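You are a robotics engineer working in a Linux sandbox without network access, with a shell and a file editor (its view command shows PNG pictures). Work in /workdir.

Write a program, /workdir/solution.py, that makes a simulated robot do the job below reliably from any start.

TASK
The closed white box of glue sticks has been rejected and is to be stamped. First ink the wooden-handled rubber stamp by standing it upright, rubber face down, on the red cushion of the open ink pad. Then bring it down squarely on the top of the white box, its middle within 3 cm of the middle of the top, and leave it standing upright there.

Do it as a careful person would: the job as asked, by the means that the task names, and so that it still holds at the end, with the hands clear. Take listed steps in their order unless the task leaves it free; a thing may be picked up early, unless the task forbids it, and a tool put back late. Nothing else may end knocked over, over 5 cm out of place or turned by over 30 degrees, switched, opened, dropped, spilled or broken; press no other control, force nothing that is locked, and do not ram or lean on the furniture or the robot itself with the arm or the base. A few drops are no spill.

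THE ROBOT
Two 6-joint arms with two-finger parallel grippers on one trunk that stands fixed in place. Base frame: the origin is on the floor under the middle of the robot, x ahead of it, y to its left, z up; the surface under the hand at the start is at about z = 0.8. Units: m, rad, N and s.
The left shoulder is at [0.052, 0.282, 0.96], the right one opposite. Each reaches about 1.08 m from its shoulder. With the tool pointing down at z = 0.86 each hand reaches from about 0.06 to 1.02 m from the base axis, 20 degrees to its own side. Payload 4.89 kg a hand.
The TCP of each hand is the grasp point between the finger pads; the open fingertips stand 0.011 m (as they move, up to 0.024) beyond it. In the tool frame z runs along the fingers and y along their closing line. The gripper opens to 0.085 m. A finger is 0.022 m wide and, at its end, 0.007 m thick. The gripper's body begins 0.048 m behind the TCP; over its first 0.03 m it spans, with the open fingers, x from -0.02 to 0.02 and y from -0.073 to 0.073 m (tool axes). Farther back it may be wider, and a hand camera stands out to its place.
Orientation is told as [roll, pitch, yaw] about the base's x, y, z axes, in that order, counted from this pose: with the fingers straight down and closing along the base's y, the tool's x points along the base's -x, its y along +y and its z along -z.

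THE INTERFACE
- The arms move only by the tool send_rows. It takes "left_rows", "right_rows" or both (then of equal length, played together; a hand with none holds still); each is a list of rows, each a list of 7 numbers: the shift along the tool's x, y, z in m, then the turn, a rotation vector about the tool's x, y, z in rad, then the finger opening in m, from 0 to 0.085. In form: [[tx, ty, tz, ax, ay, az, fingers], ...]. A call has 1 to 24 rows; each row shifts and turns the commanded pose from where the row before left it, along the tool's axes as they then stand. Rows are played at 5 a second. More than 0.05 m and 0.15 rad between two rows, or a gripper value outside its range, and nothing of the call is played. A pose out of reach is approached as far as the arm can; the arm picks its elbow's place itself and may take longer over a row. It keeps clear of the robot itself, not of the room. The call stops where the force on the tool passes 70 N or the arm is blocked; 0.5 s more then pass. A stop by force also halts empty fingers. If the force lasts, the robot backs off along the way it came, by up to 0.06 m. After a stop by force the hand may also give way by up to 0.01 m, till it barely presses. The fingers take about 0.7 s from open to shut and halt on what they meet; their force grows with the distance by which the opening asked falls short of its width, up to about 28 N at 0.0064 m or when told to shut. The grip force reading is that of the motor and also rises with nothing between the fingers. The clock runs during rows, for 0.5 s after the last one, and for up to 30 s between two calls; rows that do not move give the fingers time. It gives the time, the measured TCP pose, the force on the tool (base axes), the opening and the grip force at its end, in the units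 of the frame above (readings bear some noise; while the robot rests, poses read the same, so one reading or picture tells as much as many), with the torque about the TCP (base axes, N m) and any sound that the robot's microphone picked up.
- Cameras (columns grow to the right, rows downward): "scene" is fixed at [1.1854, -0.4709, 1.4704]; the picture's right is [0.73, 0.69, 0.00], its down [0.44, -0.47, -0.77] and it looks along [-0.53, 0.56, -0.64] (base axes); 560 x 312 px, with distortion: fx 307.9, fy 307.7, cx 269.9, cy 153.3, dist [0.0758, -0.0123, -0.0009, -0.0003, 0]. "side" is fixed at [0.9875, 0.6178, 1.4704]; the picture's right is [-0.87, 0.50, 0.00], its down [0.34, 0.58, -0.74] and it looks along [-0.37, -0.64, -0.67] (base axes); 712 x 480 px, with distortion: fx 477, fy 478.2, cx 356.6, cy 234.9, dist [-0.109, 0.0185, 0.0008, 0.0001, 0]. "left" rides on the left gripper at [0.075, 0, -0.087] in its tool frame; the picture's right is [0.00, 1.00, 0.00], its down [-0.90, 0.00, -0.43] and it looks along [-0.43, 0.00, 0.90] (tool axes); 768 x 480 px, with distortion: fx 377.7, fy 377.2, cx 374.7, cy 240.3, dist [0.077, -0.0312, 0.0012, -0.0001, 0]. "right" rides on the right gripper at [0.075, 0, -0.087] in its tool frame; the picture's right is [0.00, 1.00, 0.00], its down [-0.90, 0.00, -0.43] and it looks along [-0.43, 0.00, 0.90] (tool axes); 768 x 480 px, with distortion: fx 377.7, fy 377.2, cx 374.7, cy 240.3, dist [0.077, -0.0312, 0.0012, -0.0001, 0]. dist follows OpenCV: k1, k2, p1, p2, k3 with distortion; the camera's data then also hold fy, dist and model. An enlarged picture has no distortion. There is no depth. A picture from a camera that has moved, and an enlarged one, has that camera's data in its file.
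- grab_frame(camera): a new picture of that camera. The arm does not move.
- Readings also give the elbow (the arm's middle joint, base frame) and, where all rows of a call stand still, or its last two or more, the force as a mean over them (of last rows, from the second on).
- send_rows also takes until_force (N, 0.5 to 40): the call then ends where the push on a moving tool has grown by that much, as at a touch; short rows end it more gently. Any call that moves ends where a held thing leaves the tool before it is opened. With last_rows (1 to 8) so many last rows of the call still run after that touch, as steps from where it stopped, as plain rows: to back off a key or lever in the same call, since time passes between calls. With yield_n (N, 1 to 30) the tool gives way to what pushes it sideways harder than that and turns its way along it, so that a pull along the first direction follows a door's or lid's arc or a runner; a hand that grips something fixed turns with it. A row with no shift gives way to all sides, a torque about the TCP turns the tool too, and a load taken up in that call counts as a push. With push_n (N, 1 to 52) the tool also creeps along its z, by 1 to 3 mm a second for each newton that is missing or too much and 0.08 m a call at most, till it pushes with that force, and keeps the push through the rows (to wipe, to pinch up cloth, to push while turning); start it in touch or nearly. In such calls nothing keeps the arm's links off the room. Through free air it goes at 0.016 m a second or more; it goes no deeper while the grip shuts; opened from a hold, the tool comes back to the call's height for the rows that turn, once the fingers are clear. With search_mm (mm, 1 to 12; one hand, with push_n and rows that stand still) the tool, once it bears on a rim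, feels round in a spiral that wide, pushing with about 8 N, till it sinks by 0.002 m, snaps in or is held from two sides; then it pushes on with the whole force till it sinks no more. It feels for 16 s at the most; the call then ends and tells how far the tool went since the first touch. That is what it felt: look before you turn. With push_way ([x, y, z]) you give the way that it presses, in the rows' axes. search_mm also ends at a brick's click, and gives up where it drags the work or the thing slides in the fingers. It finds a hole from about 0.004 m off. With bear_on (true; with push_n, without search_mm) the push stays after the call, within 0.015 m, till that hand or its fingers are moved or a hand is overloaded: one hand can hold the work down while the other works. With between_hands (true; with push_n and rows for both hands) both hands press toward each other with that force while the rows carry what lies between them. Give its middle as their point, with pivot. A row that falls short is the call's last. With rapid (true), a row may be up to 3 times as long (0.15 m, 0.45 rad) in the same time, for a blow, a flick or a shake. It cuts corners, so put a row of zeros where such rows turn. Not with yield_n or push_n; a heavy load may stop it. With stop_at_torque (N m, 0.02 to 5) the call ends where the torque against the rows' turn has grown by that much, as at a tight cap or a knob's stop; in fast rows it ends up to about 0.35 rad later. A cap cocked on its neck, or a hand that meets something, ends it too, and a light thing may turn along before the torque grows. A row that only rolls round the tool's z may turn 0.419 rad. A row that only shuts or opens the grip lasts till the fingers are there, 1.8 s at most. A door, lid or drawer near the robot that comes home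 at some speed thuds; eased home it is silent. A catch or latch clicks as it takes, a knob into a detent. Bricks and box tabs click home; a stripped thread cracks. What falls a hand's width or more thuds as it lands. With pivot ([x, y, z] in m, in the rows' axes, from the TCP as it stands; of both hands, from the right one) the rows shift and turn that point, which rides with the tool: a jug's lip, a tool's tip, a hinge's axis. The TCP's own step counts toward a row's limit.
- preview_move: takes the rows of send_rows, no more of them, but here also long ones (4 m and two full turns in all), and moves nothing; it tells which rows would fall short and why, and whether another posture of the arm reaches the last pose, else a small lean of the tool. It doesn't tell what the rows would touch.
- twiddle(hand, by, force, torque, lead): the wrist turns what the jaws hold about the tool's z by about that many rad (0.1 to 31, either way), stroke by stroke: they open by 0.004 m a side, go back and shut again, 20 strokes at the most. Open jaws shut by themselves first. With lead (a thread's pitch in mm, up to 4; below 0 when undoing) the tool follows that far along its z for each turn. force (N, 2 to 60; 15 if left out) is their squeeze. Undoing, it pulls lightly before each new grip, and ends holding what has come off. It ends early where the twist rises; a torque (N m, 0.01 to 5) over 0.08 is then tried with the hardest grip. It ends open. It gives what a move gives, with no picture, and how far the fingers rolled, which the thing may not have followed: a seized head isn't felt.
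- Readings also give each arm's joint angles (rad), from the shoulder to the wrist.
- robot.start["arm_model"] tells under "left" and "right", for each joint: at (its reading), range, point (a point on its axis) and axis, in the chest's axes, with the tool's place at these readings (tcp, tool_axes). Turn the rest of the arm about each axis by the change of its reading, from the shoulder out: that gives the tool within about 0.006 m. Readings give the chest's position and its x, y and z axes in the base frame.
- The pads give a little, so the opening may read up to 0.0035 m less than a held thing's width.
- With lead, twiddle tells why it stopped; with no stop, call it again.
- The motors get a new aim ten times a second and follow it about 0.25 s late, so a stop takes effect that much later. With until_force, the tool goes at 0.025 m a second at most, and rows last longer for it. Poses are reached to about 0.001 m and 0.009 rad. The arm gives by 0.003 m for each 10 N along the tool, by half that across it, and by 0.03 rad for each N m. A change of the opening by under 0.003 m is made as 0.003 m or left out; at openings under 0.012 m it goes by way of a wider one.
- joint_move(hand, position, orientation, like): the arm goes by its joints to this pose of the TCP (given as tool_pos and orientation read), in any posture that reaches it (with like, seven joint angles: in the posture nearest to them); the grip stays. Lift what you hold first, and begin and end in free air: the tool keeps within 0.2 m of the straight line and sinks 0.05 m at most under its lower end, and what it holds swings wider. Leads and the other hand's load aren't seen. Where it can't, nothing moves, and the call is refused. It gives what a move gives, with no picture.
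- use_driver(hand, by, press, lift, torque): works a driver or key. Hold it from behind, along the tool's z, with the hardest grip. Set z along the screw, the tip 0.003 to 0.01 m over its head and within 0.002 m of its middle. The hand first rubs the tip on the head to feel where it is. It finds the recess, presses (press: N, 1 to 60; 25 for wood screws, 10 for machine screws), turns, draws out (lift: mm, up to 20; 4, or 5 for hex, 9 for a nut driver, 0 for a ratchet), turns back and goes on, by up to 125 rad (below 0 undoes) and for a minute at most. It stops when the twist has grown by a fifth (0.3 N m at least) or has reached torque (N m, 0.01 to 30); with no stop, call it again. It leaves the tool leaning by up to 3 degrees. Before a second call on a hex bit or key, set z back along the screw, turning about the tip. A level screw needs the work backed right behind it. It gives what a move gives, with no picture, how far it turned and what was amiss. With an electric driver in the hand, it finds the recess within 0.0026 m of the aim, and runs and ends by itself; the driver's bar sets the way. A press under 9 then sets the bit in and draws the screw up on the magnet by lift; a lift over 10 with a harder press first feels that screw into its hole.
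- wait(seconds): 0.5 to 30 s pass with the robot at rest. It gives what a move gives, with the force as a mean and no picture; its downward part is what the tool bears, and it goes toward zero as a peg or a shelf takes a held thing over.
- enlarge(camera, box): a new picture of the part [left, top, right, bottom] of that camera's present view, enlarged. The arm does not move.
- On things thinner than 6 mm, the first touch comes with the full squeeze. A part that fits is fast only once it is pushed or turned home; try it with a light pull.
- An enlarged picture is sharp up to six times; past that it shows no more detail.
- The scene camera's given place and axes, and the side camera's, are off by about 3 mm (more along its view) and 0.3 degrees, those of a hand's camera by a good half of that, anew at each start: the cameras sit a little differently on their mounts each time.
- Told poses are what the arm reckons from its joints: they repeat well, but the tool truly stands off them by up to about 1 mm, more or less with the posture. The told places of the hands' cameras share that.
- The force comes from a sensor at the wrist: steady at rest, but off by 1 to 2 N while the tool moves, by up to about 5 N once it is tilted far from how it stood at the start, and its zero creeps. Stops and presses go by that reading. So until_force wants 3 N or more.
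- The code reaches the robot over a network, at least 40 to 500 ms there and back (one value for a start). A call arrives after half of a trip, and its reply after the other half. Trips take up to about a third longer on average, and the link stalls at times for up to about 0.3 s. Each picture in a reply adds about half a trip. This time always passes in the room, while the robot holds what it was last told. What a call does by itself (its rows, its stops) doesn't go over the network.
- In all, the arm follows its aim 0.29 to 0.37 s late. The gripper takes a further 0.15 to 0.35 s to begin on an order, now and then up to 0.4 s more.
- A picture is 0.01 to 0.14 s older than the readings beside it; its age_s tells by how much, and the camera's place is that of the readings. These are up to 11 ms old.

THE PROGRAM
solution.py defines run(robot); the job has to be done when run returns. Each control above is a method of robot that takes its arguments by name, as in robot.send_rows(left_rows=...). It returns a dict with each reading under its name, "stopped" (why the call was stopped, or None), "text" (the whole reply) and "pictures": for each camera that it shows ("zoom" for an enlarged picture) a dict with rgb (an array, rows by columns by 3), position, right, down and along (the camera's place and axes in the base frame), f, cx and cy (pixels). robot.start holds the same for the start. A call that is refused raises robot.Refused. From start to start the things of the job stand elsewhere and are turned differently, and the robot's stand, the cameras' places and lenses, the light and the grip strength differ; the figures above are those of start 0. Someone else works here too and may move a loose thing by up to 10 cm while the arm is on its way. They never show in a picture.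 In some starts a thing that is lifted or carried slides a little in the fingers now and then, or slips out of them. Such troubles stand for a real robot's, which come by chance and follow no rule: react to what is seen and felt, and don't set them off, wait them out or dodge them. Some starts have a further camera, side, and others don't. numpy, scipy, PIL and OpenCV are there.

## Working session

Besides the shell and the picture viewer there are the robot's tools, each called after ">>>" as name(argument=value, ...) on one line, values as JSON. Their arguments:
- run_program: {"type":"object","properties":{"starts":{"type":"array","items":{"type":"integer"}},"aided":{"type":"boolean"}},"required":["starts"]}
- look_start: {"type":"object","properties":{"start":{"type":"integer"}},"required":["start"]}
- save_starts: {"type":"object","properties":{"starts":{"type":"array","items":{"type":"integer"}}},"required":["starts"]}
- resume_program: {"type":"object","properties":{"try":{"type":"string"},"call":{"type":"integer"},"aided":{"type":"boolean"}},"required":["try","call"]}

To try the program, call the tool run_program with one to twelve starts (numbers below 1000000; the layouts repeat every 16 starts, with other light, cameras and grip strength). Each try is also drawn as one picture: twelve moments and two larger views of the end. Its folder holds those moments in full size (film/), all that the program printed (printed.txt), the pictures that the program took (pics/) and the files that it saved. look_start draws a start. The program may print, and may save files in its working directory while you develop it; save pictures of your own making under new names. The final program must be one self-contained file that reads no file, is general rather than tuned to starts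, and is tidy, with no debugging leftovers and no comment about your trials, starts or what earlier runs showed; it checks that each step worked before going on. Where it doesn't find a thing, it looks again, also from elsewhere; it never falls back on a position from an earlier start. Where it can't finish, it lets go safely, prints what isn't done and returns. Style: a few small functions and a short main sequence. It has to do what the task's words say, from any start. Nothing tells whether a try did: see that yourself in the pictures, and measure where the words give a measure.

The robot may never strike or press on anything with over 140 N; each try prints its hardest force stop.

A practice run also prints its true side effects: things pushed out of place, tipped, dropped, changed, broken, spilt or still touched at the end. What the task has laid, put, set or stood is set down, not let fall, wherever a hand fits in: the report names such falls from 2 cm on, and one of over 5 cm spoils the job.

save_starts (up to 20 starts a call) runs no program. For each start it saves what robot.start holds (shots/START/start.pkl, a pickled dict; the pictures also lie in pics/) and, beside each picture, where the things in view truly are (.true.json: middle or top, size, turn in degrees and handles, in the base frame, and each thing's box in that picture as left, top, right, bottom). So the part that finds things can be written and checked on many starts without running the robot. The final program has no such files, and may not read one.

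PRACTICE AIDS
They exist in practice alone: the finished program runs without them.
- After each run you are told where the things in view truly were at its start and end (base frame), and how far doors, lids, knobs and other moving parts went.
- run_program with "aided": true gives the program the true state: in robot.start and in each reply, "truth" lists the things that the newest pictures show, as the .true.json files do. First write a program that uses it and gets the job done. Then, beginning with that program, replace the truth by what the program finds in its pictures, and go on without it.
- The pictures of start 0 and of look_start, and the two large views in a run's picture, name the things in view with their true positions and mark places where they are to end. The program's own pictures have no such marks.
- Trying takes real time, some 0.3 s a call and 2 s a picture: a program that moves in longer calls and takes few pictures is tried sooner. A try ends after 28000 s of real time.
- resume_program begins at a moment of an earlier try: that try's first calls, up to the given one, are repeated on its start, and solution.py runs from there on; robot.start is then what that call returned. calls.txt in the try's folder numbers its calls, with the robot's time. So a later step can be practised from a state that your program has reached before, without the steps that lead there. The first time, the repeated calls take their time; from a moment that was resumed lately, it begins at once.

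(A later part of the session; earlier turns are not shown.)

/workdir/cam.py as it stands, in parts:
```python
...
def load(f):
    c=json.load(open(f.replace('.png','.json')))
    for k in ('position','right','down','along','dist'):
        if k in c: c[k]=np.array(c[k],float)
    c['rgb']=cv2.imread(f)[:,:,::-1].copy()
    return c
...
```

>>> run_program(starts=[6400,6401,6402,6403,6404,6405,6406,6407,6408,6409,6410,6411])

```text
start 6400: the program ran to its end; ended at 101 s after 60 calls; force stops 0; side effects: none; picture: runs/018_start6400/film.png
truly, at the start (base frame, m): rubber stamp middle [0.934, 0.272, 0.839], turned -90.0 degrees; despatch pad top [0.881, 0.063, 0.814], turned 88.0 degrees; inner box middle [0.845, -0.161, 0.83], turned -42.0 degrees; glue stick middle [0.84, 0.375, 0.852], turned 66.0 degrees; glue stick middle [0.832, 0.43, 0.852], turned 66.0 degrees; glue stick middle [0.794, 0.54, 0.852], turned 75.0 degrees; glue stick middle [0.848, 0.485, 0.852], turned 27.0 degrees
truly, at the end (base frame, m): rubber stamp middle [0.843, -0.161, 0.899], turned -133.0 degrees; despatch pad top [0.881, 0.063, 0.814], turned 88.0 degrees; inner box middle [0.845, -0.161, 0.83], turned -43.0 degrees; glue stick middle [0.832, 0.43, 0.852], turned 66.0 degrees; glue stick middle [0.84, 0.375, 0.852], turned 66.0 degrees; glue stick middle [0.794, 0.54, 0.852], turned 75.0 degrees; inner box middle [0.82, -0.45, 0.83], turned -91.0 degrees; glue stick middle [0.848, 0.485, 0.852], turned 27.0 degrees
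truly, parts that move: boxing table second drawer slides from 0 (shut) to 330 (open) mm: -0 at the start, -0 to -0 on the way, -0 at the end
Done: the stamp is inked and stands on the white box.

start 6401: the program ran to its end; ended at 83 s after 60 calls; force stops 0; side effects: none; picture: runs/018_start6401/film.png
truly, at the start (base frame, m): rubber stamp middle [0.744, 0.169, 0.839], turned -90.0 degrees; despatch pad top [0.78, -0.009, 0.814], turned 126.0 degrees; inner box middle [0.955, -0.083, 0.83], turned 16.0 degrees; glue stick middle [0.84, 0.325, 0.852], turned 66.0 degrees; ink pad middle [0.751, -0.03, 0.808], turned 126.0 degrees; glue stick middle [0.832, 0.38, 0.852], turned 66.0 degrees; glue stick middle [0.794, 0.49, 0.852], turned 75.0 degrees; glue stick middle [0.848, 0.435, 0.852], turned 27.0 degrees
truly, at the end (base frame, m): rubber stamp middle [0.953, -0.082, 0.899], turned -73.0 degrees; despatch pad top [0.78, -0.009, 0.814], turned 126.0 degrees; inner box middle [0.955, -0.083, 0.83], turned 16.0 degrees; glue stick middle [0.832, 0.38, 0.852], turned 66.0 degrees; glue stick middle [0.794, 0.49, 0.852], turned 75.0 degrees; glue stick middle [0.84, 0.325, 0.852], turned 66.0 degrees; glue stick middle [0.848, 0.435, 0.852], turned 27.0 degrees; glue stick middle [0.808, 0.545, 0.852], turned 75.0 degrees; inner box middle [0.82, -0.5, 0.83], turned -91.0 degrees
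truly, parts that move: boxing table second drawer slides from 0 (shut) to 330 (open) mm: -0 at the start, -0 to -0 on the way, -0 at the end
Done: the stamp is inked and stands on the white box.

start 6402: the program ran to its end; ended at 95 s after 64 calls; force stops 0; side effects: none; picture: runs/018_start6402/film.png
truly, at the start (base frame, m): rubber stamp middle [0.792, 0.22, 0.839], turned -90.0 degrees; despatch pad top [0.946, 0.062, 0.814], turned -158.0 degrees; inner box middle [0.959, -0.158, 0.83], turned -6.0 degrees; glue stick middle [0.79, 0.375, 0.852], turned 66.0 degrees; glue stick middle [0.782, 0.43, 0.852], turned 66.0 degrees; glue stick middle [0.744, 0.54, 0.852], turned 75.0 degrees; glue stick middle [0.799, 0.485, 0.852], turned 27.0 degrees; inner box middle [0.77, -0.45, 0.83], turned -91.0 degrees; glue stick middle [0.758, 0.595, 0.852], turned 75.0 degrees
truly, at the end (base frame, m): rubber stamp middle [0.961, -0.159, 0.899], turned 173.0 degrees; despatch pad top [0.946, 0.062, 0.814], turned -158.0 degrees; inner box middle [0.959, -0.158, 0.83], turned -6.0 degrees; glue stick middle [0.79, 0.375, 0.852], turned 66.0 degrees; glue stick middle [0.782, 0.43, 0.852], turned 66.0 degrees; glue stick middle [0.799, 0.485, 0.852], turned 27.0 degrees; glue stick middle [0.744, 0.54, 0.852], turned 75.0 degrees; inner box middle [0.77, -0.45, 0.83], turned -91.0 degrees; glue stick middle [0.758, 0.595, 0.852], turned 75.0 degrees
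truly, parts that move: boxing table second drawer slides from 0 (shut) to 330 (open) mm: -0 at the start, -0 to -0 on the way, -0 at the end
Done: the stamp is inked and stands on the white box.

start 6403: the program ran to its end; ended at 116 s after 60 calls; force stops 0; side effects: none; picture: runs/018_start6403/film.png
truly, at the start (base frame, m): rubber stamp middle [0.904, 0.096, 0.839], turned -90.0 degrees; despatch pad top [0.74, 0.05, 0.814], turned 146.0 degrees; inner box middle [0.913, -0.061, 0.83], turned 145.0 degrees; ink pad middle [0.72, 0.02, 0.808], turned 146.0 degrees
truly, at the end (base frame, m): rubber stamp middle [0.908, -0.061, 0.899], turned -35.0 degrees; despatch pad top [0.74, 0.05, 0.814], turned 146.0 degrees; inner box middle [0.913, -0.061, 0.83], turned 145.0 degrees; glue stick middle [0.832, 0.43, 0.852], turned 66.0 degrees; glue stick middle [0.84, 0.375, 0.852], turned 66.0 degrees; glue stick middle [0.794, 0.54, 0.852], turned 75.0 degrees; glue stick middle [0.848, 0.485, 0.852], turned 27.0 degrees; inner box middle [0.82, -0.45, 0.83], turned -91.0 degrees; glue stick middle [0.808, 0.595, 0.852], turned 75.0 degrees
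truly, parts that move: boxing table second drawer slides from 0 (shut) to 330 (open) mm: -0 at the start, -0 to -0 on the way, -0 at the end
Done: the stamp is inked and stands on the white box.

start 6404: the program ran to its end; ended at 93 s after 61 calls; force stops 0; side effects: none; picture: runs/018_start6404/film.png
truly, at the start (base frame, m): rubber stamp middle [1.05, 0.133, 0.839], turned -90.0 degrees; despatch pad top [0.888, 0.096, 0.814], turned -62.0 degrees; inner box middle [0.969, -0.173, 0.83], turned 150.0 degrees; glue stick middle [0.89, 0.375, 0.852], turned 66.0 degrees; glue stick middle [0.882, 0.43, 0.852], turned 66.0 degrees; inner box middle [0.87, -0.45, 0.83], turned -91.0 degrees; glue stick middle [0.844, 0.54, 0.852], turned 75.0 degrees; glue stick middle [0.899, 0.485, 0.852], turned 27.0 degrees
truly, at the end (base frame, m): rubber stamp middle [0.967, -0.173, 0.899], turned -119.0 degrees; despatch pad top [0.888, 0.096, 0.814], turned -62.0 degrees; inner box middle [0.969, -0.173, 0.83], turned 150.0 degrees; glue stick middle [0.882, 0.43, 0.852], turned 66.0 degrees; glue stick middle [0.89, 0.375, 0.852], turned 66.0 degrees; glue stick middle [0.844, 0.54, 0.852], turned 75.0 degrees; inner box middle [0.87, -0.45, 0.83], turned -91.0 degrees; glue stick middle [0.899, 0.485, 0.852], turned 27.0 degrees
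truly, parts that move: boxing table second drawer slides from 0 (shut) to 330 (open) mm: -0 at the start, -0 to -0 on the way, -0 at the end
Done: the stamp is inked and stands on the white box.

start 6405: the program ran to its end; ended at 90 s after 61 calls; force stops 0; side effects: none; picture: runs/018_start6405/film.png
truly, at the start (base frame, m): rubber stamp middle [0.68, 0.107, 0.839], turned -90.0 degrees; despatch pad top [0.67, -0.101, 0.814], turned 10.0 degrees; inner box middle [0.832, -0.151, 0.83], turned 17.0 degrees; inner box middle [0.77, -0.45, 0.83], turned -91.0 degrees; glue stick middle [0.79, 0.375, 0.852], turned 66.0 degrees; ink pad middle [0.663, -0.065, 0.808], turned 10.0 degrees; glue stick middle [0.782, 0.43, 0.852], turned 66.0 degrees; inner box middle [0.77, -0.62, 0.83], turned -89.0 degrees
truly, at the end (base frame, m): rubber stamp middle [0.829, -0.15, 0.899], turned -165.0 degrees; despatch pad top [0.67, -0.101, 0.814], turned 10.0 degrees; inner box middle [0.832, -0.151, 0.83], turned 17.0 degrees; glue stick middle [0.79, 0.375, 0.852], turned 66.0 degrees; glue stick middle [0.782, 0.43, 0.852], turned 66.0 degrees; glue stick middle [0.799, 0.485, 0.852], turned 27.0 degrees; inner box middle [0.77, -0.45, 0.83], turned -91.0 degrees; glue stick middle [0.744, 0.54, 0.852], turned 75.0 degrees; glue stick middle [0.758, 0.595, 0.852], turned 75.0 degrees
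truly, parts that move: boxing table second drawer slides from 0 (shut) to 330 (open) mm: -0 at the start, -0 to -0 on the way, -0 at the end
Done: the stamp is inked and stands on the white box.

start 6406: the program ran to its end; ended at 86 s after 61 calls; force stops 0; side effects: none; picture: runs/018_start6406/film.png
truly, at the start (base frame, m): rubber stamp middle [1.026, 0.164, 0.839], turned -90.0 degrees; despatch pad top [0.873, 0.07, 0.814], turned -131.0 degrees; inner box middle [0.951, -0.172, 0.83], turned -157.0 degrees; inner box middle [0.82, -0.5, 0.83], turned -91.0 degrees; glue stick middle [0.84, 0.325, 0.852], turned 66.0 degrees; glue stick middle [0.832, 0.38, 0.852], turned 66.0 degrees; glue stick middle [0.794, 0.49, 0.852], turned 75.0 degrees; glue stick middle [0.849, 0.435, 0.852], turned 27.0 degrees; glue stick middle [0.808, 0.545, 0.852], turned 75.0 degrees; inner box middle [0.82, -0.67, 0.83], turned -89.0 degrees
truly, at the end (base frame, m): rubber stamp middle [0.952, -0.174, 0.899], turned -157.0 degrees; despatch pad top [0.873, 0.07, 0.814], turned -131.0 degrees; inner box middle [0.951, -0.172, 0.83], turned -157.0 degrees; glue stick middle [0.832, 0.38, 0.852], turned 66.0 degrees; glue stick middle [0.794, 0.49, 0.852], turned 75.0 degrees; glue stick middle [0.84, 0.325, 0.852], turned 66.0 degrees; glue stick middle [0.849, 0.435, 0.852], turned 27.0 degrees; glue stick middle [0.808, 0.545, 0.852], turned 75.0 degrees; inner box middle [0.82, -0.5, 0.83], turned -91.0 degrees
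truly, parts that move: boxing table second drawer slides from 0 (shut) to 330 (open) mm: -0 at the start, -0 to -0 on the way, -0 at the end
Done: the stamp is inked and stands on the white box.

start 6407: the program ran to its end; ended at 95 s after 60 calls; force stops 0; side effects: none; picture: runs/018_start6407/film.png
truly, at the start (base frame, m): rubber stamp middle [0.761, 0.13, 0.839], turned -90.0 degrees; despatch pad top [0.829, -0.013, 0.814], turned 72.0 degrees; inner box middle [0.993, -0.112, 0.83], turned 3.0 degrees; inner box middle [0.82, -0.45, 0.83], turned -91.0 degrees; inner box middle [0.82, -0.62, 0.83], turned -89.0 degrees; glue stick middle [0.84, 0.375, 0.852], turned 66.0 degrees; ink pad middle [0.795, -0.002, 0.808], turned 72.0 degrees; glue stick middle [0.832, 0.43, 0.852], turned 66.0 degrees
truly, at the end (base frame, m): rubber stamp middle [0.993, -0.114, 0.899], turned -86.0 degrees; despatch pad top [0.83, -0.013, 0.814], turned 72.0 degrees; inner box middle [0.993, -0.112, 0.83], turned 3.0 degrees; glue stick middle [0.832, 0.43, 0.852], turned 66.0 degrees; glue stick middle [0.84, 0.375, 0.852], turned 66.0 degrees; glue stick middle [0.794, 0.54, 0.852], turned 75.0 degrees; glue stick middle [0.849, 0.485, 0.852], turned 27.0 degrees; inner box middle [0.82, -0.45, 0.83], turned -91.0 degrees
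truly, parts that move: boxing table second drawer slides from 0 (shut) to 330 (open) mm: -0 at the start, -0 to -0 on the way, -0 at the end
Done: the stamp is inked and stands on the white box.

start 6408: the program ran to its end; ended at 128 s after 80 calls; force stops 0; side effects: none; picture: runs/018_start6408/film.png
truly, at the start (base frame, m): rubber stamp middle [0.956, 0.242, 0.839], turned -90.0 degrees; despatch pad top [0.737, 0.126, 0.814], turned 41.0 degrees; inner box middle [1.002, -0.156, 0.83], turned 39.0 degrees; glue stick middle [0.84, 0.375, 0.852], turned 66.0 degrees; ink pad middle [0.713, 0.153, 0.808], turned 41.0 degrees; glue stick middle [0.832, 0.43, 0.852], turned 66.0 degrees; glue stick middle [0.849, 0.485, 0.852], turned 27.0 degrees; glue stick middle [0.794, 0.54, 0.852], turned 75.0 degrees; glue stick middle [0.808, 0.595, 0.852], turned 75.0 degrees; inner box middle [0.82, -0.45, 0.83], turned -91.0 degrees
truly, at the end (base frame, m): rubber stamp middle [0.998, -0.157, 0.899], turned -140.0 degrees; despatch pad top [0.737, 0.126, 0.814], turned 41.0 degrees; inner box middle [1.002, -0.156, 0.83], turned 39.0 degrees; glue stick middle [0.832, 0.43, 0.852], turned 66.0 degrees; glue stick middle [0.84, 0.375, 0.852], turned 66.0 degrees; glue stick middle [0.794, 0.54, 0.852], turned 75.0 degrees; glue stick middle [0.849, 0.485, 0.852], turned 27.0 degrees; inner box middle [0.82, -0.45, 0.83], turned -91.0 degrees; glue stick middle [0.808, 0.595, 0.852], turned 75.0 degrees
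truly, parts that move: boxing table second drawer slides from 0 (shut) to 330 (open) mm: -0 at the start, -0 to -0 on the way, -0 at the end
Done: the stamp is inked and stands on the white box.

start 6409: the program ran to its end; ended at 91 s after 61 calls; force stops 0; side effects: none; picture: runs/018_start6409/film.png
truly, at the start (base frame, m): rubber stamp middle [1.028, 0.173, 0.839], turned -90.0 degrees; despatch pad top [0.816, 0.136, 0.814], turned -94.0 degrees; inner box middle [0.921, -0.124, 0.83], turned 170.0 degrees; ink pad middle [0.852, 0.134, 0.808], turned -94.0 degrees
truly, at the end (base frame, m): rubber stamp middle [0.918, -0.126, 0.899], turned -100.0 degrees; despatch pad top [0.816, 0.136, 0.814], turned -94.0 degrees; inner box middle [0.921, -0.124, 0.83], turned 170.0 degrees; glue stick middle [0.89, 0.425, 0.852], turned 66.0 degrees; glue stick middle [0.882, 0.48, 0.852], turned 66.0 degrees; inner box middle [0.87, -0.4, 0.83], turned -91.0 degrees
truly, parts that move: boxing table second drawer slides from 0 (shut) to 330 (open) mm: -0 at the start, -0 to -0 on the way, -0 at the end
Done: the stamp is inked and stands on the white box.

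start 6410: the program ran to its end; ended at 102 s after 63 calls; force stops 0; side effects: none; picture: runs/018_start6410/film.png
truly, at the start (base frame, m): rubber stamp middle [1.088, 0.215, 0.839], turned -90.0 degrees; despatch pad top [0.956, 0.022, 0.814], turned -65.0 degrees; inner box middle [0.987, -0.141, 0.83], turned -161.0 degrees; glue stick middle [0.89, 0.375, 0.852], turned 66.0 degrees; glue stick middle [0.882, 0.43, 0.852], turned 66.0 degrees; glue stick middle [0.844, 0.54, 0.852], turned 75.0 degrees; glue stick middle [0.899, 0.485, 0.852], turned 27.0 degrees
truly, at the end (base frame, m): rubber stamp middle [0.985, -0.142, 0.899], turned -70.0 degrees; despatch pad top [0.956, 0.022, 0.814], turned -65.0 degrees; inner box middle [0.987, -0.141, 0.83], turned -161.0 degrees; glue stick middle [0.882, 0.43, 0.852], turned 66.0 degrees; glue stick middle [0.89, 0.375, 0.852], turned 66.0 degrees; glue stick middle [0.844, 0.54, 0.852], turned 75.0 degrees
truly, parts that move: boxing table second drawer slides from 0 (shut) to 330 (open) mm: -0 at the start, -0 to -0 on the way, -0 at the end
Done: the stamp is inked and stands on the white box.

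start 6411: the program ran to its end; ended at 91 s after 62 calls; force stops 0; side effects: none; picture: runs/018_start6411/film.png
truly, at the start (base frame, m): rubber stamp middle [0.75, 0.296, 0.839], turned -90.0 degrees; despatch pad top [0.685, 0.116, 0.814], turned -27.0 degrees; inner box middle [0.929, -0.076, 0.83], turned -168.0 degrees; glue stick middle [0.79, 0.425, 0.852], turned 66.0 degrees; glue stick middle [0.782, 0.48, 0.852], turned 66.0 degrees; ink pad middle [0.701, 0.148, 0.808], turned -27.0 degrees; glue stick middle [0.744, 0.59, 0.852], turned 75.0 degrees; glue stick middle [0.798, 0.535, 0.852], turned 27.0 degrees
truly, at the end (base frame, m): rubber stamp middle [0.926, -0.077, 0.899], turned -81.0 degrees; despatch pad top [0.684, 0.116, 0.814], turned -27.0 degrees; inner box middle [0.929, -0.076, 0.83], turned -168.0 degrees; glue stick middle [0.79, 0.425, 0.852], turned 66.0 degrees; glue stick middle [0.782, 0.48, 0.852], turned 66.0 degrees; inner box middle [0.77, -0.4, 0.83], turned -91.0 degrees; glue stick middle [0.798, 0.535, 0.852], turned 27.0 degrees; glue stick middle [0.744, 0.59, 0.852], turned 75.0 degrees; inner box middle [0.77, -0.57, 0.83], turned -89.0 degrees
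truly, parts that move: boxing table second drawer slides from 0 (shut) to 330 (open) mm: -0 at the start, -0 to -0 on the way, -0 at the end
Done: the stamp is inked and stands on the white box.
```

View /workdir/runs/018_start6408/film.png

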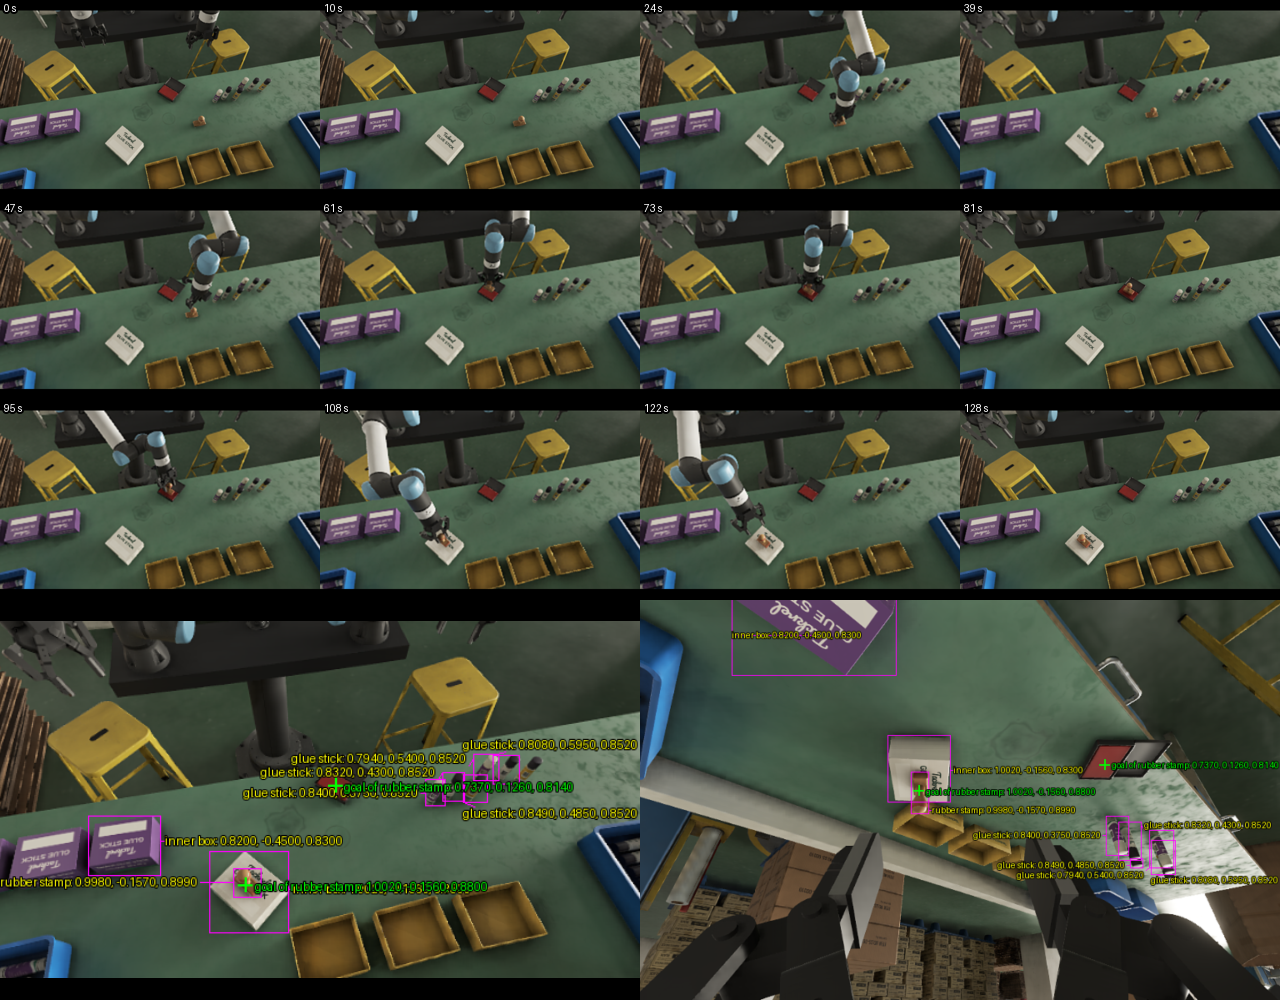

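```bash
cd /workdir && cat runs/018_start6408/calls.txt | cut -c1-220; ls runs/018_start6408 runs/018_start6408/pics | head -80
```

```text
1 4.4 s send_rows
2 8.8 s send_rows
3 9.0 s grab_frame
4 9.3 s grab_frame
5 9.7 s grab_frame
6 10.0 s grab_frame
7 17.1 s send_rows
8 17.3 s grab_frame
9 17.7 s grab_frame
10 21.1 s send_rows
11 21.3 s grab_frame
12 21.6 s grab_frame
13 24.2 s send_rows
14 24.4 s grab_frame
15 24.7 s grab_frame
16 27.4 s send_rows
17 30.4 s send_rows
18 32.4 s send_rows
19 34.9 s send_rows
20 38.9 s send_rows
21 39.1 s grab_frame
22 39.5 s grab_frame
23 39.8 s grab_frame
24 40.1 s grab_frame
25 46.8 s send_rows
26 47.0 s grab_frame
27 47.3 s grab_frame
28 50.6 s send_rows
29 50.8 s grab_frame
30 51.2 s grab_frame
31 53.8 s send_rows
32 54.0 s grab_frame
33 54.3 s grab_frame
34 56.4 s send_rows
35 61.0 s send_rows
36 61.2 s grab_frame
37 61.6 s grab_frame
38 63.5 s send_rows
39 63.7 s grab_frame
40 64.0 s grab_frame
41 68.3 s send_rows
42 68.5 s grab_frame
43 68.8 s grab_frame
44 71.1 s send_rows
45 73.3 s send_rows
46 75.8 s send_rows
47 80.0 s send_rows
48 80.2 s grab_frame
49 80.6 s grab_frame
50 80.9 s grab_frame
51 81.2 s grab_frame
52 88.2 s send_rows
53 88.3 s grab_frame
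54 88.7 s grab_frame
55 92.1 s send_rows
56 92.3 s grab_frame
57 92.7 s grab_frame
58 95.3 s send_rows
59 95.5 s grab_frame
60 95.8 s grab_frame
61 97.9 s send_rows
62 101.9 s send_rows
63 105.7 s send_rows
64 106.0 s grab_frame
65 106.4 s grab_frame
66 108.3 s send_rows
67 108.5 s grab_frame
68 108.8 s grab_frame
69 112.6 s send_rows
70 114.8 s send_rows
71 115.0 s grab_frame
72 115.3 s grab_frame
73 117.6 s send_rows
74 120.0 s send_rows
75 122.5 s send_rows
76 127.1 s send_rows
77 127.3 s grab_frame
78 127.6 s grab_frame
79 128.0 s grab_frame
80 128.3 s grab_frame
runs/018_start6408:
calls.txt
film
film.png
pics
printed.txt
solution.py

runs/018_start6408/pics:
000_left.json
000_left.png
000_right.json
000_right.png
000_scene.json
000_scene.png
000_side.json
000_side.png
004_left.json
004_left.png
005_right.json
005_right.png
006_scene.json
006_scene.png
007_side.json
007_side.png
010_left.json
010_left.png
011_right.json
011_right.png
013_left.json
013_left.png
014_right.json
014_right.png
017_left.json
017_left.png
018_right.json
018_right.png
026_left.json
026_left.png
027_right.json
027_right.png
028_scene.json
028_scene.png
029_side.json
029_side.png
032_left.json
032_left.png
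033_right.json
033_right.png
035_left.json
035_left.png
036_right.json
036_right.png
039_left.json
039_left.png
040_right.json
040_right.png
044_left.json
044_left.png
045_right.json
045_right.png
047_left.json
047_left.png
048_right.json
048_right.png
051_left.json
051_left.png
052_right.json
052_right.png
059_left.json
059_left.png
060_right.json
060_right.png
061_scene.json
061_scene.png
062_side.json
062_side.png
065_left.json
065_left.png
066_right.json
```

```bash
cd /workdir && python - <<'E'
from PIL import Image
d='runs/018_start6408/pics/'
ims=[Image.open(d+n).convert('RGB') for n in ('004_left.png','017_left.png','026_left.png','032_left.png')]
W,H=640,400
o=Image.new('RGB',(2*W,2*H))
for i,im in enumerate(ims): o.paste(im.resize((W,H)),((i%2)*W,(i//2)*H))
o.save('v/slip6408.png')
E
cat runs/018_start6408/printed.txt
```

```text
Done: the stamp is inked and stands on the white box.
```

View /workdir/v/slip6408.png

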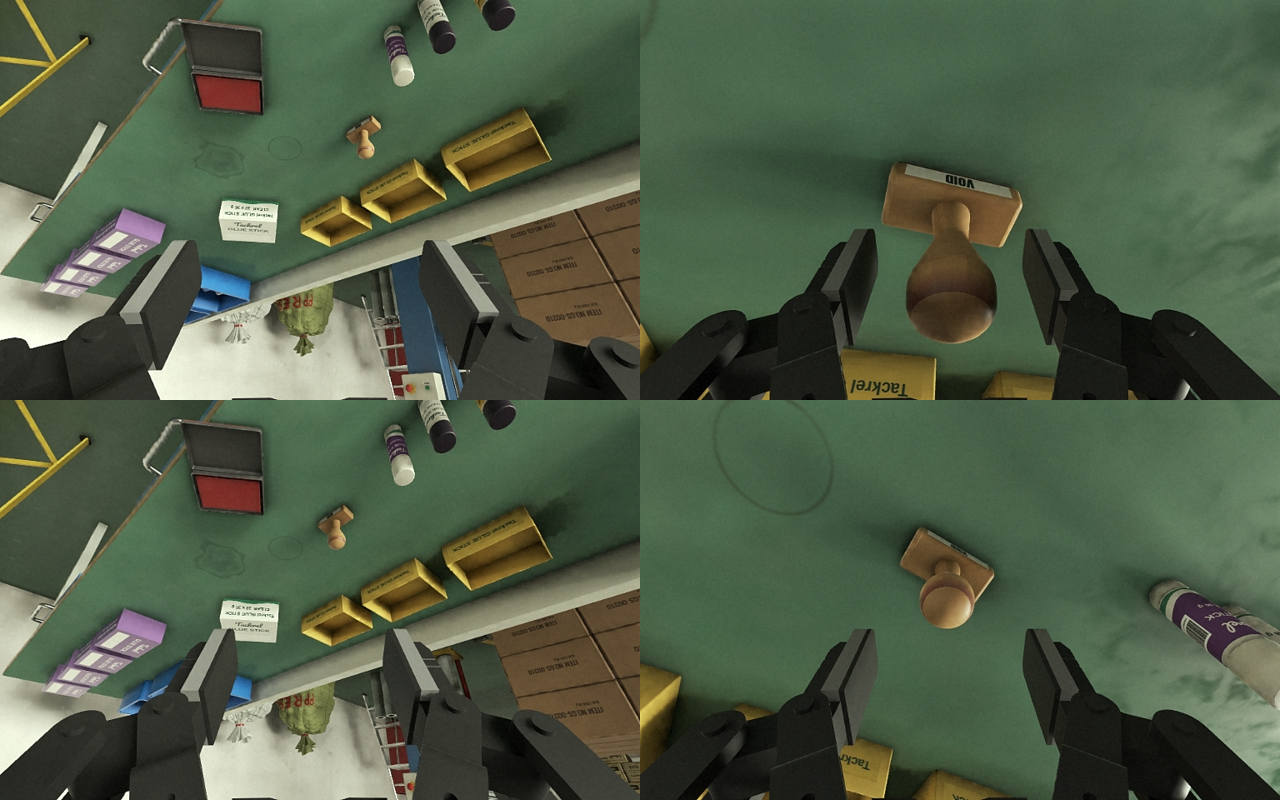

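>>> run_program(starts=[6412,6413,6414,6415,8000,8001,8002,8003,8004,8005,8010,8012])

```text
start 6412: the program ran to its end; ended at 109 s after 77 calls; force stops 0; side effects: none; picture: runs/019_start6412/film.png
truly, at the start (base frame, m): rubber stamp middle [0.897, 0.213, 0.839], turned -90.0 degrees; despatch pad top [1.091, 0.181, 0.814], turned 107.0 degrees; inner box middle [0.958, -0.147, 0.83], turned -86.0 degrees; glue stick middle [0.89, 0.375, 0.852], turned 66.0 degrees; glue stick middle [0.882, 0.43, 0.852], turned 66.0 degrees; glue stick middle [0.844, 0.54, 0.852], turned 75.0 degrees; glue stick middle [0.898, 0.485, 0.852], turned 27.0 degrees; glue stick middle [0.858, 0.595, 0.852], turned 75.0 degrees
truly, at the end (base frame, m): rubber stamp middle [0.955, -0.144, 0.899], turned -117.0 degrees; despatch pad top [1.091, 0.181, 0.814], turned 107.0 degrees; inner box middle [0.958, -0.147, 0.83], turned -86.0 degrees; glue stick middle [0.882, 0.43, 0.852], turned 66.0 degrees; glue stick middle [0.89, 0.375, 0.852], turned 66.0 degrees; glue stick middle [0.844, 0.54, 0.852], turned 75.0 degrees; inner box middle [0.87, -0.45, 0.83], turned -91.0 degrees
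truly, parts that move: boxing table second drawer slides from 0 (shut) to 330 (open) mm: -0 at the start, -0 to -0 on the way, -0 at the end
Done: the stamp is inked and stands on the white box.

start 6413: the program ran to its end; ended at 99 s after 63 calls; force stops 0; side effects: none; picture: runs/019_start6413/film.png
truly, at the start (base frame, m): rubber stamp middle [0.951, 0.25, 0.839], turned -90.0 degrees; despatch pad top [0.788, 0.228, 0.814], turned -164.0 degrees; inner box middle [0.915, -0.127, 0.83], turned 22.0 degrees; inner box middle [0.77, -0.4, 0.83], turned -91.0 degrees; glue stick middle [0.79, 0.425, 0.852], turned 66.0 degrees; glue stick middle [0.782, 0.48, 0.852], turned 66.0 degrees; glue stick middle [0.744, 0.59, 0.852], turned 75.0 degrees; glue stick middle [0.799, 0.535, 0.852], turned 27.0 degrees; glue stick middle [0.758, 0.645, 0.852], turned 75.0 degrees; ink pad middle [0.798, 0.193, 0.808], turned -164.0 degrees; glue stick middle [0.774, 0.7, 0.852], turned 30.0 degrees; inner box middle [0.77, -0.57, 0.83], turned -89.0 degrees
truly, at the end (base frame, m): rubber stamp middle [0.914, -0.127, 0.899], turned -158.0 degrees; despatch pad top [0.788, 0.228, 0.814], turned -164.0 degrees; inner box middle [0.915, -0.127, 0.83], turned 22.0 degrees; glue stick middle [0.79, 0.425, 0.852], turned 66.0 degrees; glue stick middle [0.782, 0.48, 0.852], turned 66.0 degrees; inner box middle [0.77, -0.4, 0.83], turned -91.0 degrees; glue stick middle [0.799, 0.535, 0.852], turned 27.0 degrees; glue stick middle [0.744, 0.59, 0.852], turned 75.0 degrees; inner box middle [0.77, -0.57, 0.83], turned -89.0 degrees
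truly, parts that move: boxing table second drawer slides from 0 (shut) to 330 (open) mm: -0 at the start, -0 to -0 on the way, -0 at the end
Done: the stamp is inked and stands on the white box.

start 6414: the program ran to its end; ended at 97 s after 64 calls; force stops 0; side effects: none; picture: runs/019_start6414/film.png
truly, at the start (base frame, m): rubber stamp middle [0.943, 0.245, 0.839], turned -90.0 degrees; despatch pad top [0.809, 0.18, 0.814], turned 140.0 degrees; inner box middle [1.003, 0.036, 0.83], turned -75.0 degrees; glue stick middle [0.844, 0.54, 0.852], turned 75.0 degrees; glue stick middle [0.882, 0.43, 0.852], turned 66.0 degrees; glue stick middle [0.89, 0.375, 0.852], turned 66.0 degrees; glue stick middle [0.899, 0.485, 0.852], turned 27.0 degrees; ink pad middle [0.786, 0.152, 0.808], turned 140.0 degrees; glue stick middle [0.858, 0.595, 0.852], turned 75.0 degrees
truly, at the end (base frame, m): rubber stamp middle [1.001, 0.037, 0.899], turned -85.0 degrees; despatch pad top [0.809, 0.18, 0.814], turned 140.0 degrees; inner box middle [1.003, 0.036, 0.83], turned -75.0 degrees; glue stick middle [0.882, 0.43, 0.852], turned 66.0 degrees; glue stick middle [0.89, 0.375, 0.852], turned 66.0 degrees; glue stick middle [0.844, 0.54, 0.852], turned 75.0 degrees; inner box middle [0.87, -0.45, 0.83], turned -91.0 degrees; glue stick middle [0.899, 0.485, 0.852], turned 27.0 degrees
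truly, parts that move: boxing table second drawer slides from 0 (shut) to 330 (open) mm: -0 at the start, -0 to -0 on the way, -0 at the end
Done: the stamp is inked and stands on the white box.

start 6415: the program ran to its end; ended at 89 s after 63 calls; force stops 0; side effects: none; picture: runs/019_start6415/film.png
truly, at the start (base frame, m): rubber stamp middle [0.741, 0.086, 0.839], turned -90.0 degrees; despatch pad top [0.964, -0.022, 0.814], turned 3.0 degrees; inner box middle [0.89, -0.199, 0.83], turned 164.0 degrees; glue stick middle [0.84, 0.325, 0.852], turned 66.0 degrees; glue stick middle [0.832, 0.38, 0.852], turned 66.0 degrees; glue stick middle [0.849, 0.435, 0.852], turned 27.0 degrees
truly, at the end (base frame, m): rubber stamp middle [0.888, -0.198, 0.899], turned 166.0 degrees; despatch pad top [0.964, -0.022, 0.814], turned 3.0 degrees; inner box middle [0.89, -0.199, 0.83], turned 164.0 degrees; glue stick middle [0.832, 0.38, 0.852], turned 66.0 degrees; glue stick middle [0.794, 0.49, 0.852], turned 75.0 degrees; glue stick middle [0.84, 0.325, 0.852], turned 66.0 degrees; glue stick middle [0.849, 0.435, 0.852], turned 27.0 degrees; glue stick middle [0.808, 0.545, 0.852], turned 75.0 degrees; inner box middle [0.82, -0.5, 0.83], turned -91.0 degrees
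truly, parts that move: boxing table second drawer slides from 0 (shut) to 330 (open) mm: -0 at the start, -0 to -0 on the way, -0 at the end
Done: the stamp is inked and stands on the white box.

start 8000: the program ran to its end; ended at 112 s after 60 calls; force stops 0; side effects: none; picture: runs/019_start8000/film.png
truly, at the start (base frame, m): rubber stamp middle [0.934, 0.272, 0.839], turned -90.0 degrees; despatch pad top [0.881, 0.063, 0.814], turned 88.0 degrees; inner box middle [0.845, -0.161, 0.83], turned -43.0 degrees; glue stick middle [0.84, 0.375, 0.852], turned 66.0 degrees
truly, at the end (base frame, m): rubber stamp middle [0.843, -0.162, 0.899], turned -131.0 degrees; despatch pad top [0.881, 0.063, 0.814], turned 88.0 degrees; inner box middle [0.845, -0.161, 0.83], turned -43.0 degrees; glue stick middle [0.832, 0.43, 0.852], turned 66.0 degrees; glue stick middle [0.84, 0.375, 0.852], turned 66.0 degrees; glue stick middle [0.794, 0.54, 0.852], turned 75.0 degrees; glue stick middle [0.849, 0.485, 0.852], turned 27.0 degrees; inner box middle [0.82, -0.45, 0.83], turned -91.0 degrees; glue stick middle [0.808, 0.595, 0.852], turned 75.0 degrees
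truly, parts that move: boxing table second drawer slides from 0 (shut) to 330 (open) mm: -0 at the start, -0 to -0 on the way, -0 at the end
Done: the stamp is inked and stands on the white box.

start 8001: the program ran to its end; ended at 86 s after 60 calls; force stops 0; side effects: none; picture: runs/019_start8001/film.png
truly, at the start (base frame, m): rubber stamp middle [0.744, 0.169, 0.839], turned -90.0 degrees; despatch pad top [0.78, -0.009, 0.814], turned 126.0 degrees; inner box middle [0.955, -0.083, 0.83], turned 16.0 degrees; glue stick middle [0.84, 0.325, 0.852], turned 66.0 degrees; ink pad middle [0.751, -0.03, 0.808], turned 126.0 degrees; glue stick middle [0.832, 0.38, 0.852], turned 66.0 degrees; glue stick middle [0.794, 0.49, 0.852], turned 75.0 degrees; glue stick middle [0.848, 0.435, 0.852], turned 27.0 degrees; glue stick middle [0.808, 0.545, 0.852], turned 75.0 degrees
truly, at the end (base frame, m): rubber stamp middle [0.953, -0.085, 0.899], turned -76.0 degrees; despatch pad top [0.78, -0.009, 0.814], turned 126.0 degrees; inner box middle [0.955, -0.083, 0.83], turned 16.0 degrees; glue stick middle [0.832, 0.38, 0.852], turned 66.0 degrees; glue stick middle [0.794, 0.49, 0.852], turned 75.0 degrees; glue stick middle [0.84, 0.325, 0.852], turned 66.0 degrees; glue stick middle [0.848, 0.435, 0.852], turned 27.0 degrees; glue stick middle [0.808, 0.545, 0.852], turned 75.0 degrees; inner box middle [0.82, -0.5, 0.83], turned -91.0 degrees
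truly, parts that move: boxing table second drawer slides from 0 (shut) to 330 (open) mm: -0 at the start, -0 to -0 on the way, -0 at the end
Done: the stamp is inked and stands on the white box.

start 8002: the program ran to its end; ended at 91 s after 61 calls; force stops 0; side effects: none; picture: runs/019_start8002/film.png
truly, at the start (base frame, m): rubber stamp middle [0.792, 0.22, 0.839], turned -90.0 degrees; despatch pad top [0.946, 0.062, 0.814], turned -158.0 degrees; inner box middle [0.959, -0.158, 0.83], turned -6.0 degrees; glue stick middle [0.79, 0.375, 0.852], turned 66.0 degrees; glue stick middle [0.782, 0.43, 0.852], turned 66.0 degrees; glue stick middle [0.799, 0.485, 0.852], turned 27.0 degrees; glue stick middle [0.744, 0.54, 0.852], turned 75.0 degrees; inner box middle [0.77, -0.45, 0.83], turned -91.0 degrees; glue stick middle [0.758, 0.595, 0.852], turned 75.0 degrees
truly, at the end (base frame, m): rubber stamp middle [0.959, -0.172, 0.899], turned 174.0 degrees; despatch pad top [0.946, 0.062, 0.814], turned -158.0 degrees; inner box middle [0.959, -0.158, 0.83], turned -6.0 degrees; glue stick middle [0.79, 0.375, 0.852], turned 66.0 degrees; glue stick middle [0.782, 0.43, 0.852], turned 66.0 degrees; glue stick middle [0.799, 0.485, 0.852], turned 27.0 degrees; glue stick middle [0.744, 0.54, 0.852], turned 75.0 degrees; inner box middle [0.77, -0.45, 0.83], turned -91.0 degrees; glue stick middle [0.758, 0.595, 0.852], turned 75.0 degrees
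truly, parts that move: boxing table second drawer slides from 0 (shut) to 330 (open) mm: -0 at the start, -0 to -0 on the way, -0 at the end
Done: the stamp is inked and stands on the white box.

start 8003: the program ran to its end; ended at 92 s after 60 calls; force stops 0; side effects: none; picture: runs/019_start8003/film.png
truly, at the start (base frame, m): rubber stamp middle [0.904, 0.096, 0.839], turned -90.0 degrees; despatch pad top [0.74, 0.05, 0.814], turned 146.0 degrees; inner box middle [0.913, -0.061, 0.83], turned 145.0 degrees; ink pad middle [0.72, 0.02, 0.808], turned 146.0 degrees; glue stick middle [0.84, 0.375, 0.852], turned 66.0 degrees; glue stick middle [0.832, 0.43, 0.852], turned 66.0 degrees; glue stick middle [0.849, 0.485, 0.852], turned 27.0 degrees; inner box middle [0.82, -0.45, 0.83], turned -91.0 degrees; glue stick middle [0.794, 0.54, 0.852], turned 75.0 degrees
truly, at the end (base frame, m): rubber stamp middle [0.909, -0.064, 0.899], turned -34.0 degrees; despatch pad top [0.74, 0.05, 0.814], turned 146.0 degrees; inner box middle [0.913, -0.061, 0.83], turned 145.0 degrees; glue stick middle [0.832, 0.43, 0.852], turned 66.0 degrees; glue stick middle [0.84, 0.375, 0.852], turned 66.0 degrees; glue stick middle [0.794, 0.54, 0.852], turned 75.0 degrees; glue stick middle [0.849, 0.485, 0.852], turned 27.0 degrees; inner box middle [0.82, -0.45, 0.83], turned -91.0 degrees; glue stick middle [0.808, 0.595, 0.852], turned 75.0 degrees
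truly, parts that move: boxing table second drawer slides from 0 (shut) to 330 (open) mm: -0 at the start, -0 to -0 on the way, -0 at the end
Done: the stamp is inked and stands on the white box.

start 8004: the program ran to its end; ended at 94 s after 61 calls; force stops 0; side effects: none; picture: runs/019_start8004/film.png
truly, at the start (base frame, m): rubber stamp middle [1.05, 0.133, 0.839], turned -90.0 degrees; despatch pad top [0.888, 0.096, 0.814], turned -62.0 degrees; inner box middle [0.969, -0.173, 0.83], turned 150.0 degrees
truly, at the end (base frame, m): rubber stamp middle [0.966, -0.171, 0.899], turned -120.0 degrees; despatch pad top [0.888, 0.096, 0.814], turned -62.0 degrees; inner box middle [0.969, -0.173, 0.83], turned 150.0 degrees; glue stick middle [0.882, 0.43, 0.852], turned 66.0 degrees; glue stick middle [0.89, 0.375, 0.852], turned 66.0 degrees; glue stick middle [0.844, 0.54, 0.852], turned 75.0 degrees; inner box middle [0.87, -0.45, 0.83], turned -91.0 degrees; glue stick middle [0.899, 0.485, 0.852], turned 27.0 degrees
truly, parts that move: boxing table second drawer slides from 0 (shut) to 330 (open) mm: -0 at the start, -0 to -0 on the way, -0 at the end
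Done: the stamp is inked and stands on the white box.

start 8005: the program ran to its end; ended at 97 s after 61 calls; force stops 0; side effects: none; picture: runs/019_start8005/film.png
truly, at the start (base frame, m): rubber stamp middle [0.68, 0.107, 0.839], turned -90.0 degrees; despatch pad top [0.67, -0.101, 0.814], turned 10.0 degrees; inner box middle [0.832, -0.151, 0.83], turned 17.0 degrees; glue stick middle [0.79, 0.375, 0.852], turned 66.0 degrees; glue stick middle [0.782, 0.43, 0.852], turned 66.0 degrees; glue stick middle [0.799, 0.485, 0.852], turned 27.0 degrees; glue stick middle [0.744, 0.54, 0.852], turned 75.0 degrees; ink pad middle [0.663, -0.065, 0.808], turned 10.0 degrees; glue stick middle [0.758, 0.595, 0.852], turned 75.0 degrees
truly, at the end (base frame, m): rubber stamp middle [0.831, -0.151, 0.899], turned -163.0 degrees; despatch pad top [0.67, -0.101, 0.814], turned 10.0 degrees; inner box middle [0.832, -0.151, 0.83], turned 17.0 degrees; glue stick middle [0.79, 0.375, 0.852], turned 66.0 degrees; glue stick middle [0.782, 0.43, 0.852], turned 66.0 degrees; glue stick middle [0.799, 0.485, 0.852], turned 27.0 degrees; glue stick middle [0.744, 0.54, 0.852], turned 75.0 degrees; inner box middle [0.77, -0.45, 0.83], turned -91.0 degrees; glue stick middle [0.758, 0.595, 0.852], turned 75.0 degrees
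truly, parts that move: boxing table second drawer slides from 0 (shut) to 330 (open) mm: -0 at the start, -0 to -0 on the way, -0 at the end
Done: the stamp is inked and stands on the white box.

start 8010: the program ran to its end; ended at 102 s after 63 calls; force stops 0; side effects: none; picture: runs/019_start8010/film.png
truly, at the start (base frame, m): rubber stamp middle [1.088, 0.215, 0.839], turned -90.0 degrees; despatch pad top [0.956, 0.022, 0.814], turned -65.0 degrees; inner box middle [0.987, -0.141, 0.83], turned -161.0 degrees; glue stick middle [0.89, 0.375, 0.852], turned 66.0 degrees; glue stick middle [0.882, 0.43, 0.852], turned 66.0 degrees; glue stick middle [0.844, 0.54, 0.852], turned 75.0 degrees; glue stick middle [0.899, 0.485, 0.852], turned 27.0 degrees; glue stick middle [0.858, 0.595, 0.852], turned 75.0 degrees; glue stick middle [0.874, 0.65, 0.852], turned 30.0 degrees
truly, at the end (base frame, m): rubber stamp middle [0.985, -0.142, 0.899], turned -72.0 degrees; despatch pad top [0.956, 0.022, 0.814], turned -65.0 degrees; inner box middle [0.987, -0.141, 0.83], turned -161.0 degrees; glue stick middle [0.882, 0.43, 0.852], turned 66.0 degrees; glue stick middle [0.89, 0.375, 0.852], turned 66.0 degrees; glue stick middle [0.844, 0.54, 0.852], turned 75.0 degrees; inner box middle [0.87, -0.45, 0.83], turned -91.0 degrees
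truly, parts that move: boxing table second drawer slides from 0 (shut) to 330 (open) mm: -0 at the start, -0 to -0 on the way, -0 at the end
Done: the stamp is inked and stands on the white box.

start 8012: the program ran to its end; ended at 106 s after 68 calls; force stops 0; side effects: none; picture: runs/019_start8012/film.png
truly, at the start (base frame, m): rubber stamp middle [0.897, 0.213, 0.839], turned -90.0 degrees; despatch pad top [1.091, 0.181, 0.814], turned 107.0 degrees; inner box middle [0.958, -0.147, 0.83], turned -86.0 degrees; glue stick middle [0.89, 0.375, 0.852], turned 66.0 degrees; glue stick middle [0.882, 0.43, 0.852], turned 66.0 degrees; glue stick middle [0.844, 0.54, 0.852], turned 75.0 degrees; glue stick middle [0.898, 0.485, 0.852], turned 27.0 degrees; glue stick middle [0.858, 0.595, 0.852], turned 75.0 degrees
truly, at the end (base frame, m): rubber stamp middle [0.956, -0.141, 0.899], turned -120.0 degrees; despatch pad top [1.091, 0.182, 0.814], turned 107.0 degrees; inner box middle [0.958, -0.147, 0.83], turned -86.0 degrees; glue stick middle [0.882, 0.43, 0.852], turned 66.0 degrees; glue stick middle [0.89, 0.375, 0.852], turned 66.0 degrees; glue stick middle [0.844, 0.54, 0.852], turned 75.0 degrees; inner box middle [0.87, -0.45, 0.83], turned -91.0 degrees
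truly, parts that move: boxing table second drawer slides from 0 (shut) to 330 (open) mm: -0 at the start, -0 to -0 on the way, -0 at the end
Done: the stamp is inked and stands on the white box.
```

```bash
cd /workdir && cat > ink_check.py <<'E'
import glob, json, sys, numpy as np, cv2
from PIL import Image, ImageDraw
PADS={0:(0.881,0.063),1:(0.78,-0.009),2:(0.946,0.062),3:(0.74,0.05),4:(0.888,0.096),5:(0.67,-0.101),6:(0.873,0.07),7:(0.829,-0.013),
8:(0.737,0.126),9:(0.816,0.136),10:(0.956,0.022),11:(0.685,0.116),12:(1.091,0.181),13:(0.788,0.228),14:(0.809,0.18),15:(0.964,-0.022)}
runs=sys.argv[2:]
T=210
cols=6
rows=(len(runs)+cols-1)//cols
o=Image.new('RGB',(cols*T,rows*T))
for i,r in enumerate(runs):
    s=int(r.split('start')[1]); p=np.array([*PADS[s%16],0.83])
    scenes=sorted(glob.glob(r+'/pics/*_scene.png'))
    n=int(scenes[-2].split('/')[-1][:3])   # the survey before the last one
    lefts=[f for f in sorted(glob.glob(r+'/pics/*_left.png')) if int(f.split('/')[-1][:3])<n]
    f=lefts[-1]; c=json.load(open(f[:-4]+'.json'))
    R=np.array([c['right'],c['down'],c['along']]); q=R@(p-np.array(c['position']))
    K=np.array([[c['f'],0,c['cx']],[0,c.get('fy',c['f']),c['cy']],[0,0,1]])
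    u,v=cv2.projectPoints(q[None],np.zeros(3),np.zeros(3),K,np.array(c.get('dist',[0]*5),float))[0].ravel()
    h=0.095*c['f']/q[2]
    im=Image.open(f).convert('RGB').crop((int(u-h),int(v-h),int(u+h),int(v+h))).resize((T,T),Image.LANCZOS)
    ImageDraw.Draw(im).text((3,3),f'{s} ({len(scenes)-1} surveys)',fill=(255,255,0))
    o.paste(im,((i%cols)*T,(i//cols)*T))
o.save(sys.argv[1])
E
python ink_check.py v/ink.png runs/018_* runs/019_*
```

```text
(no output)
```

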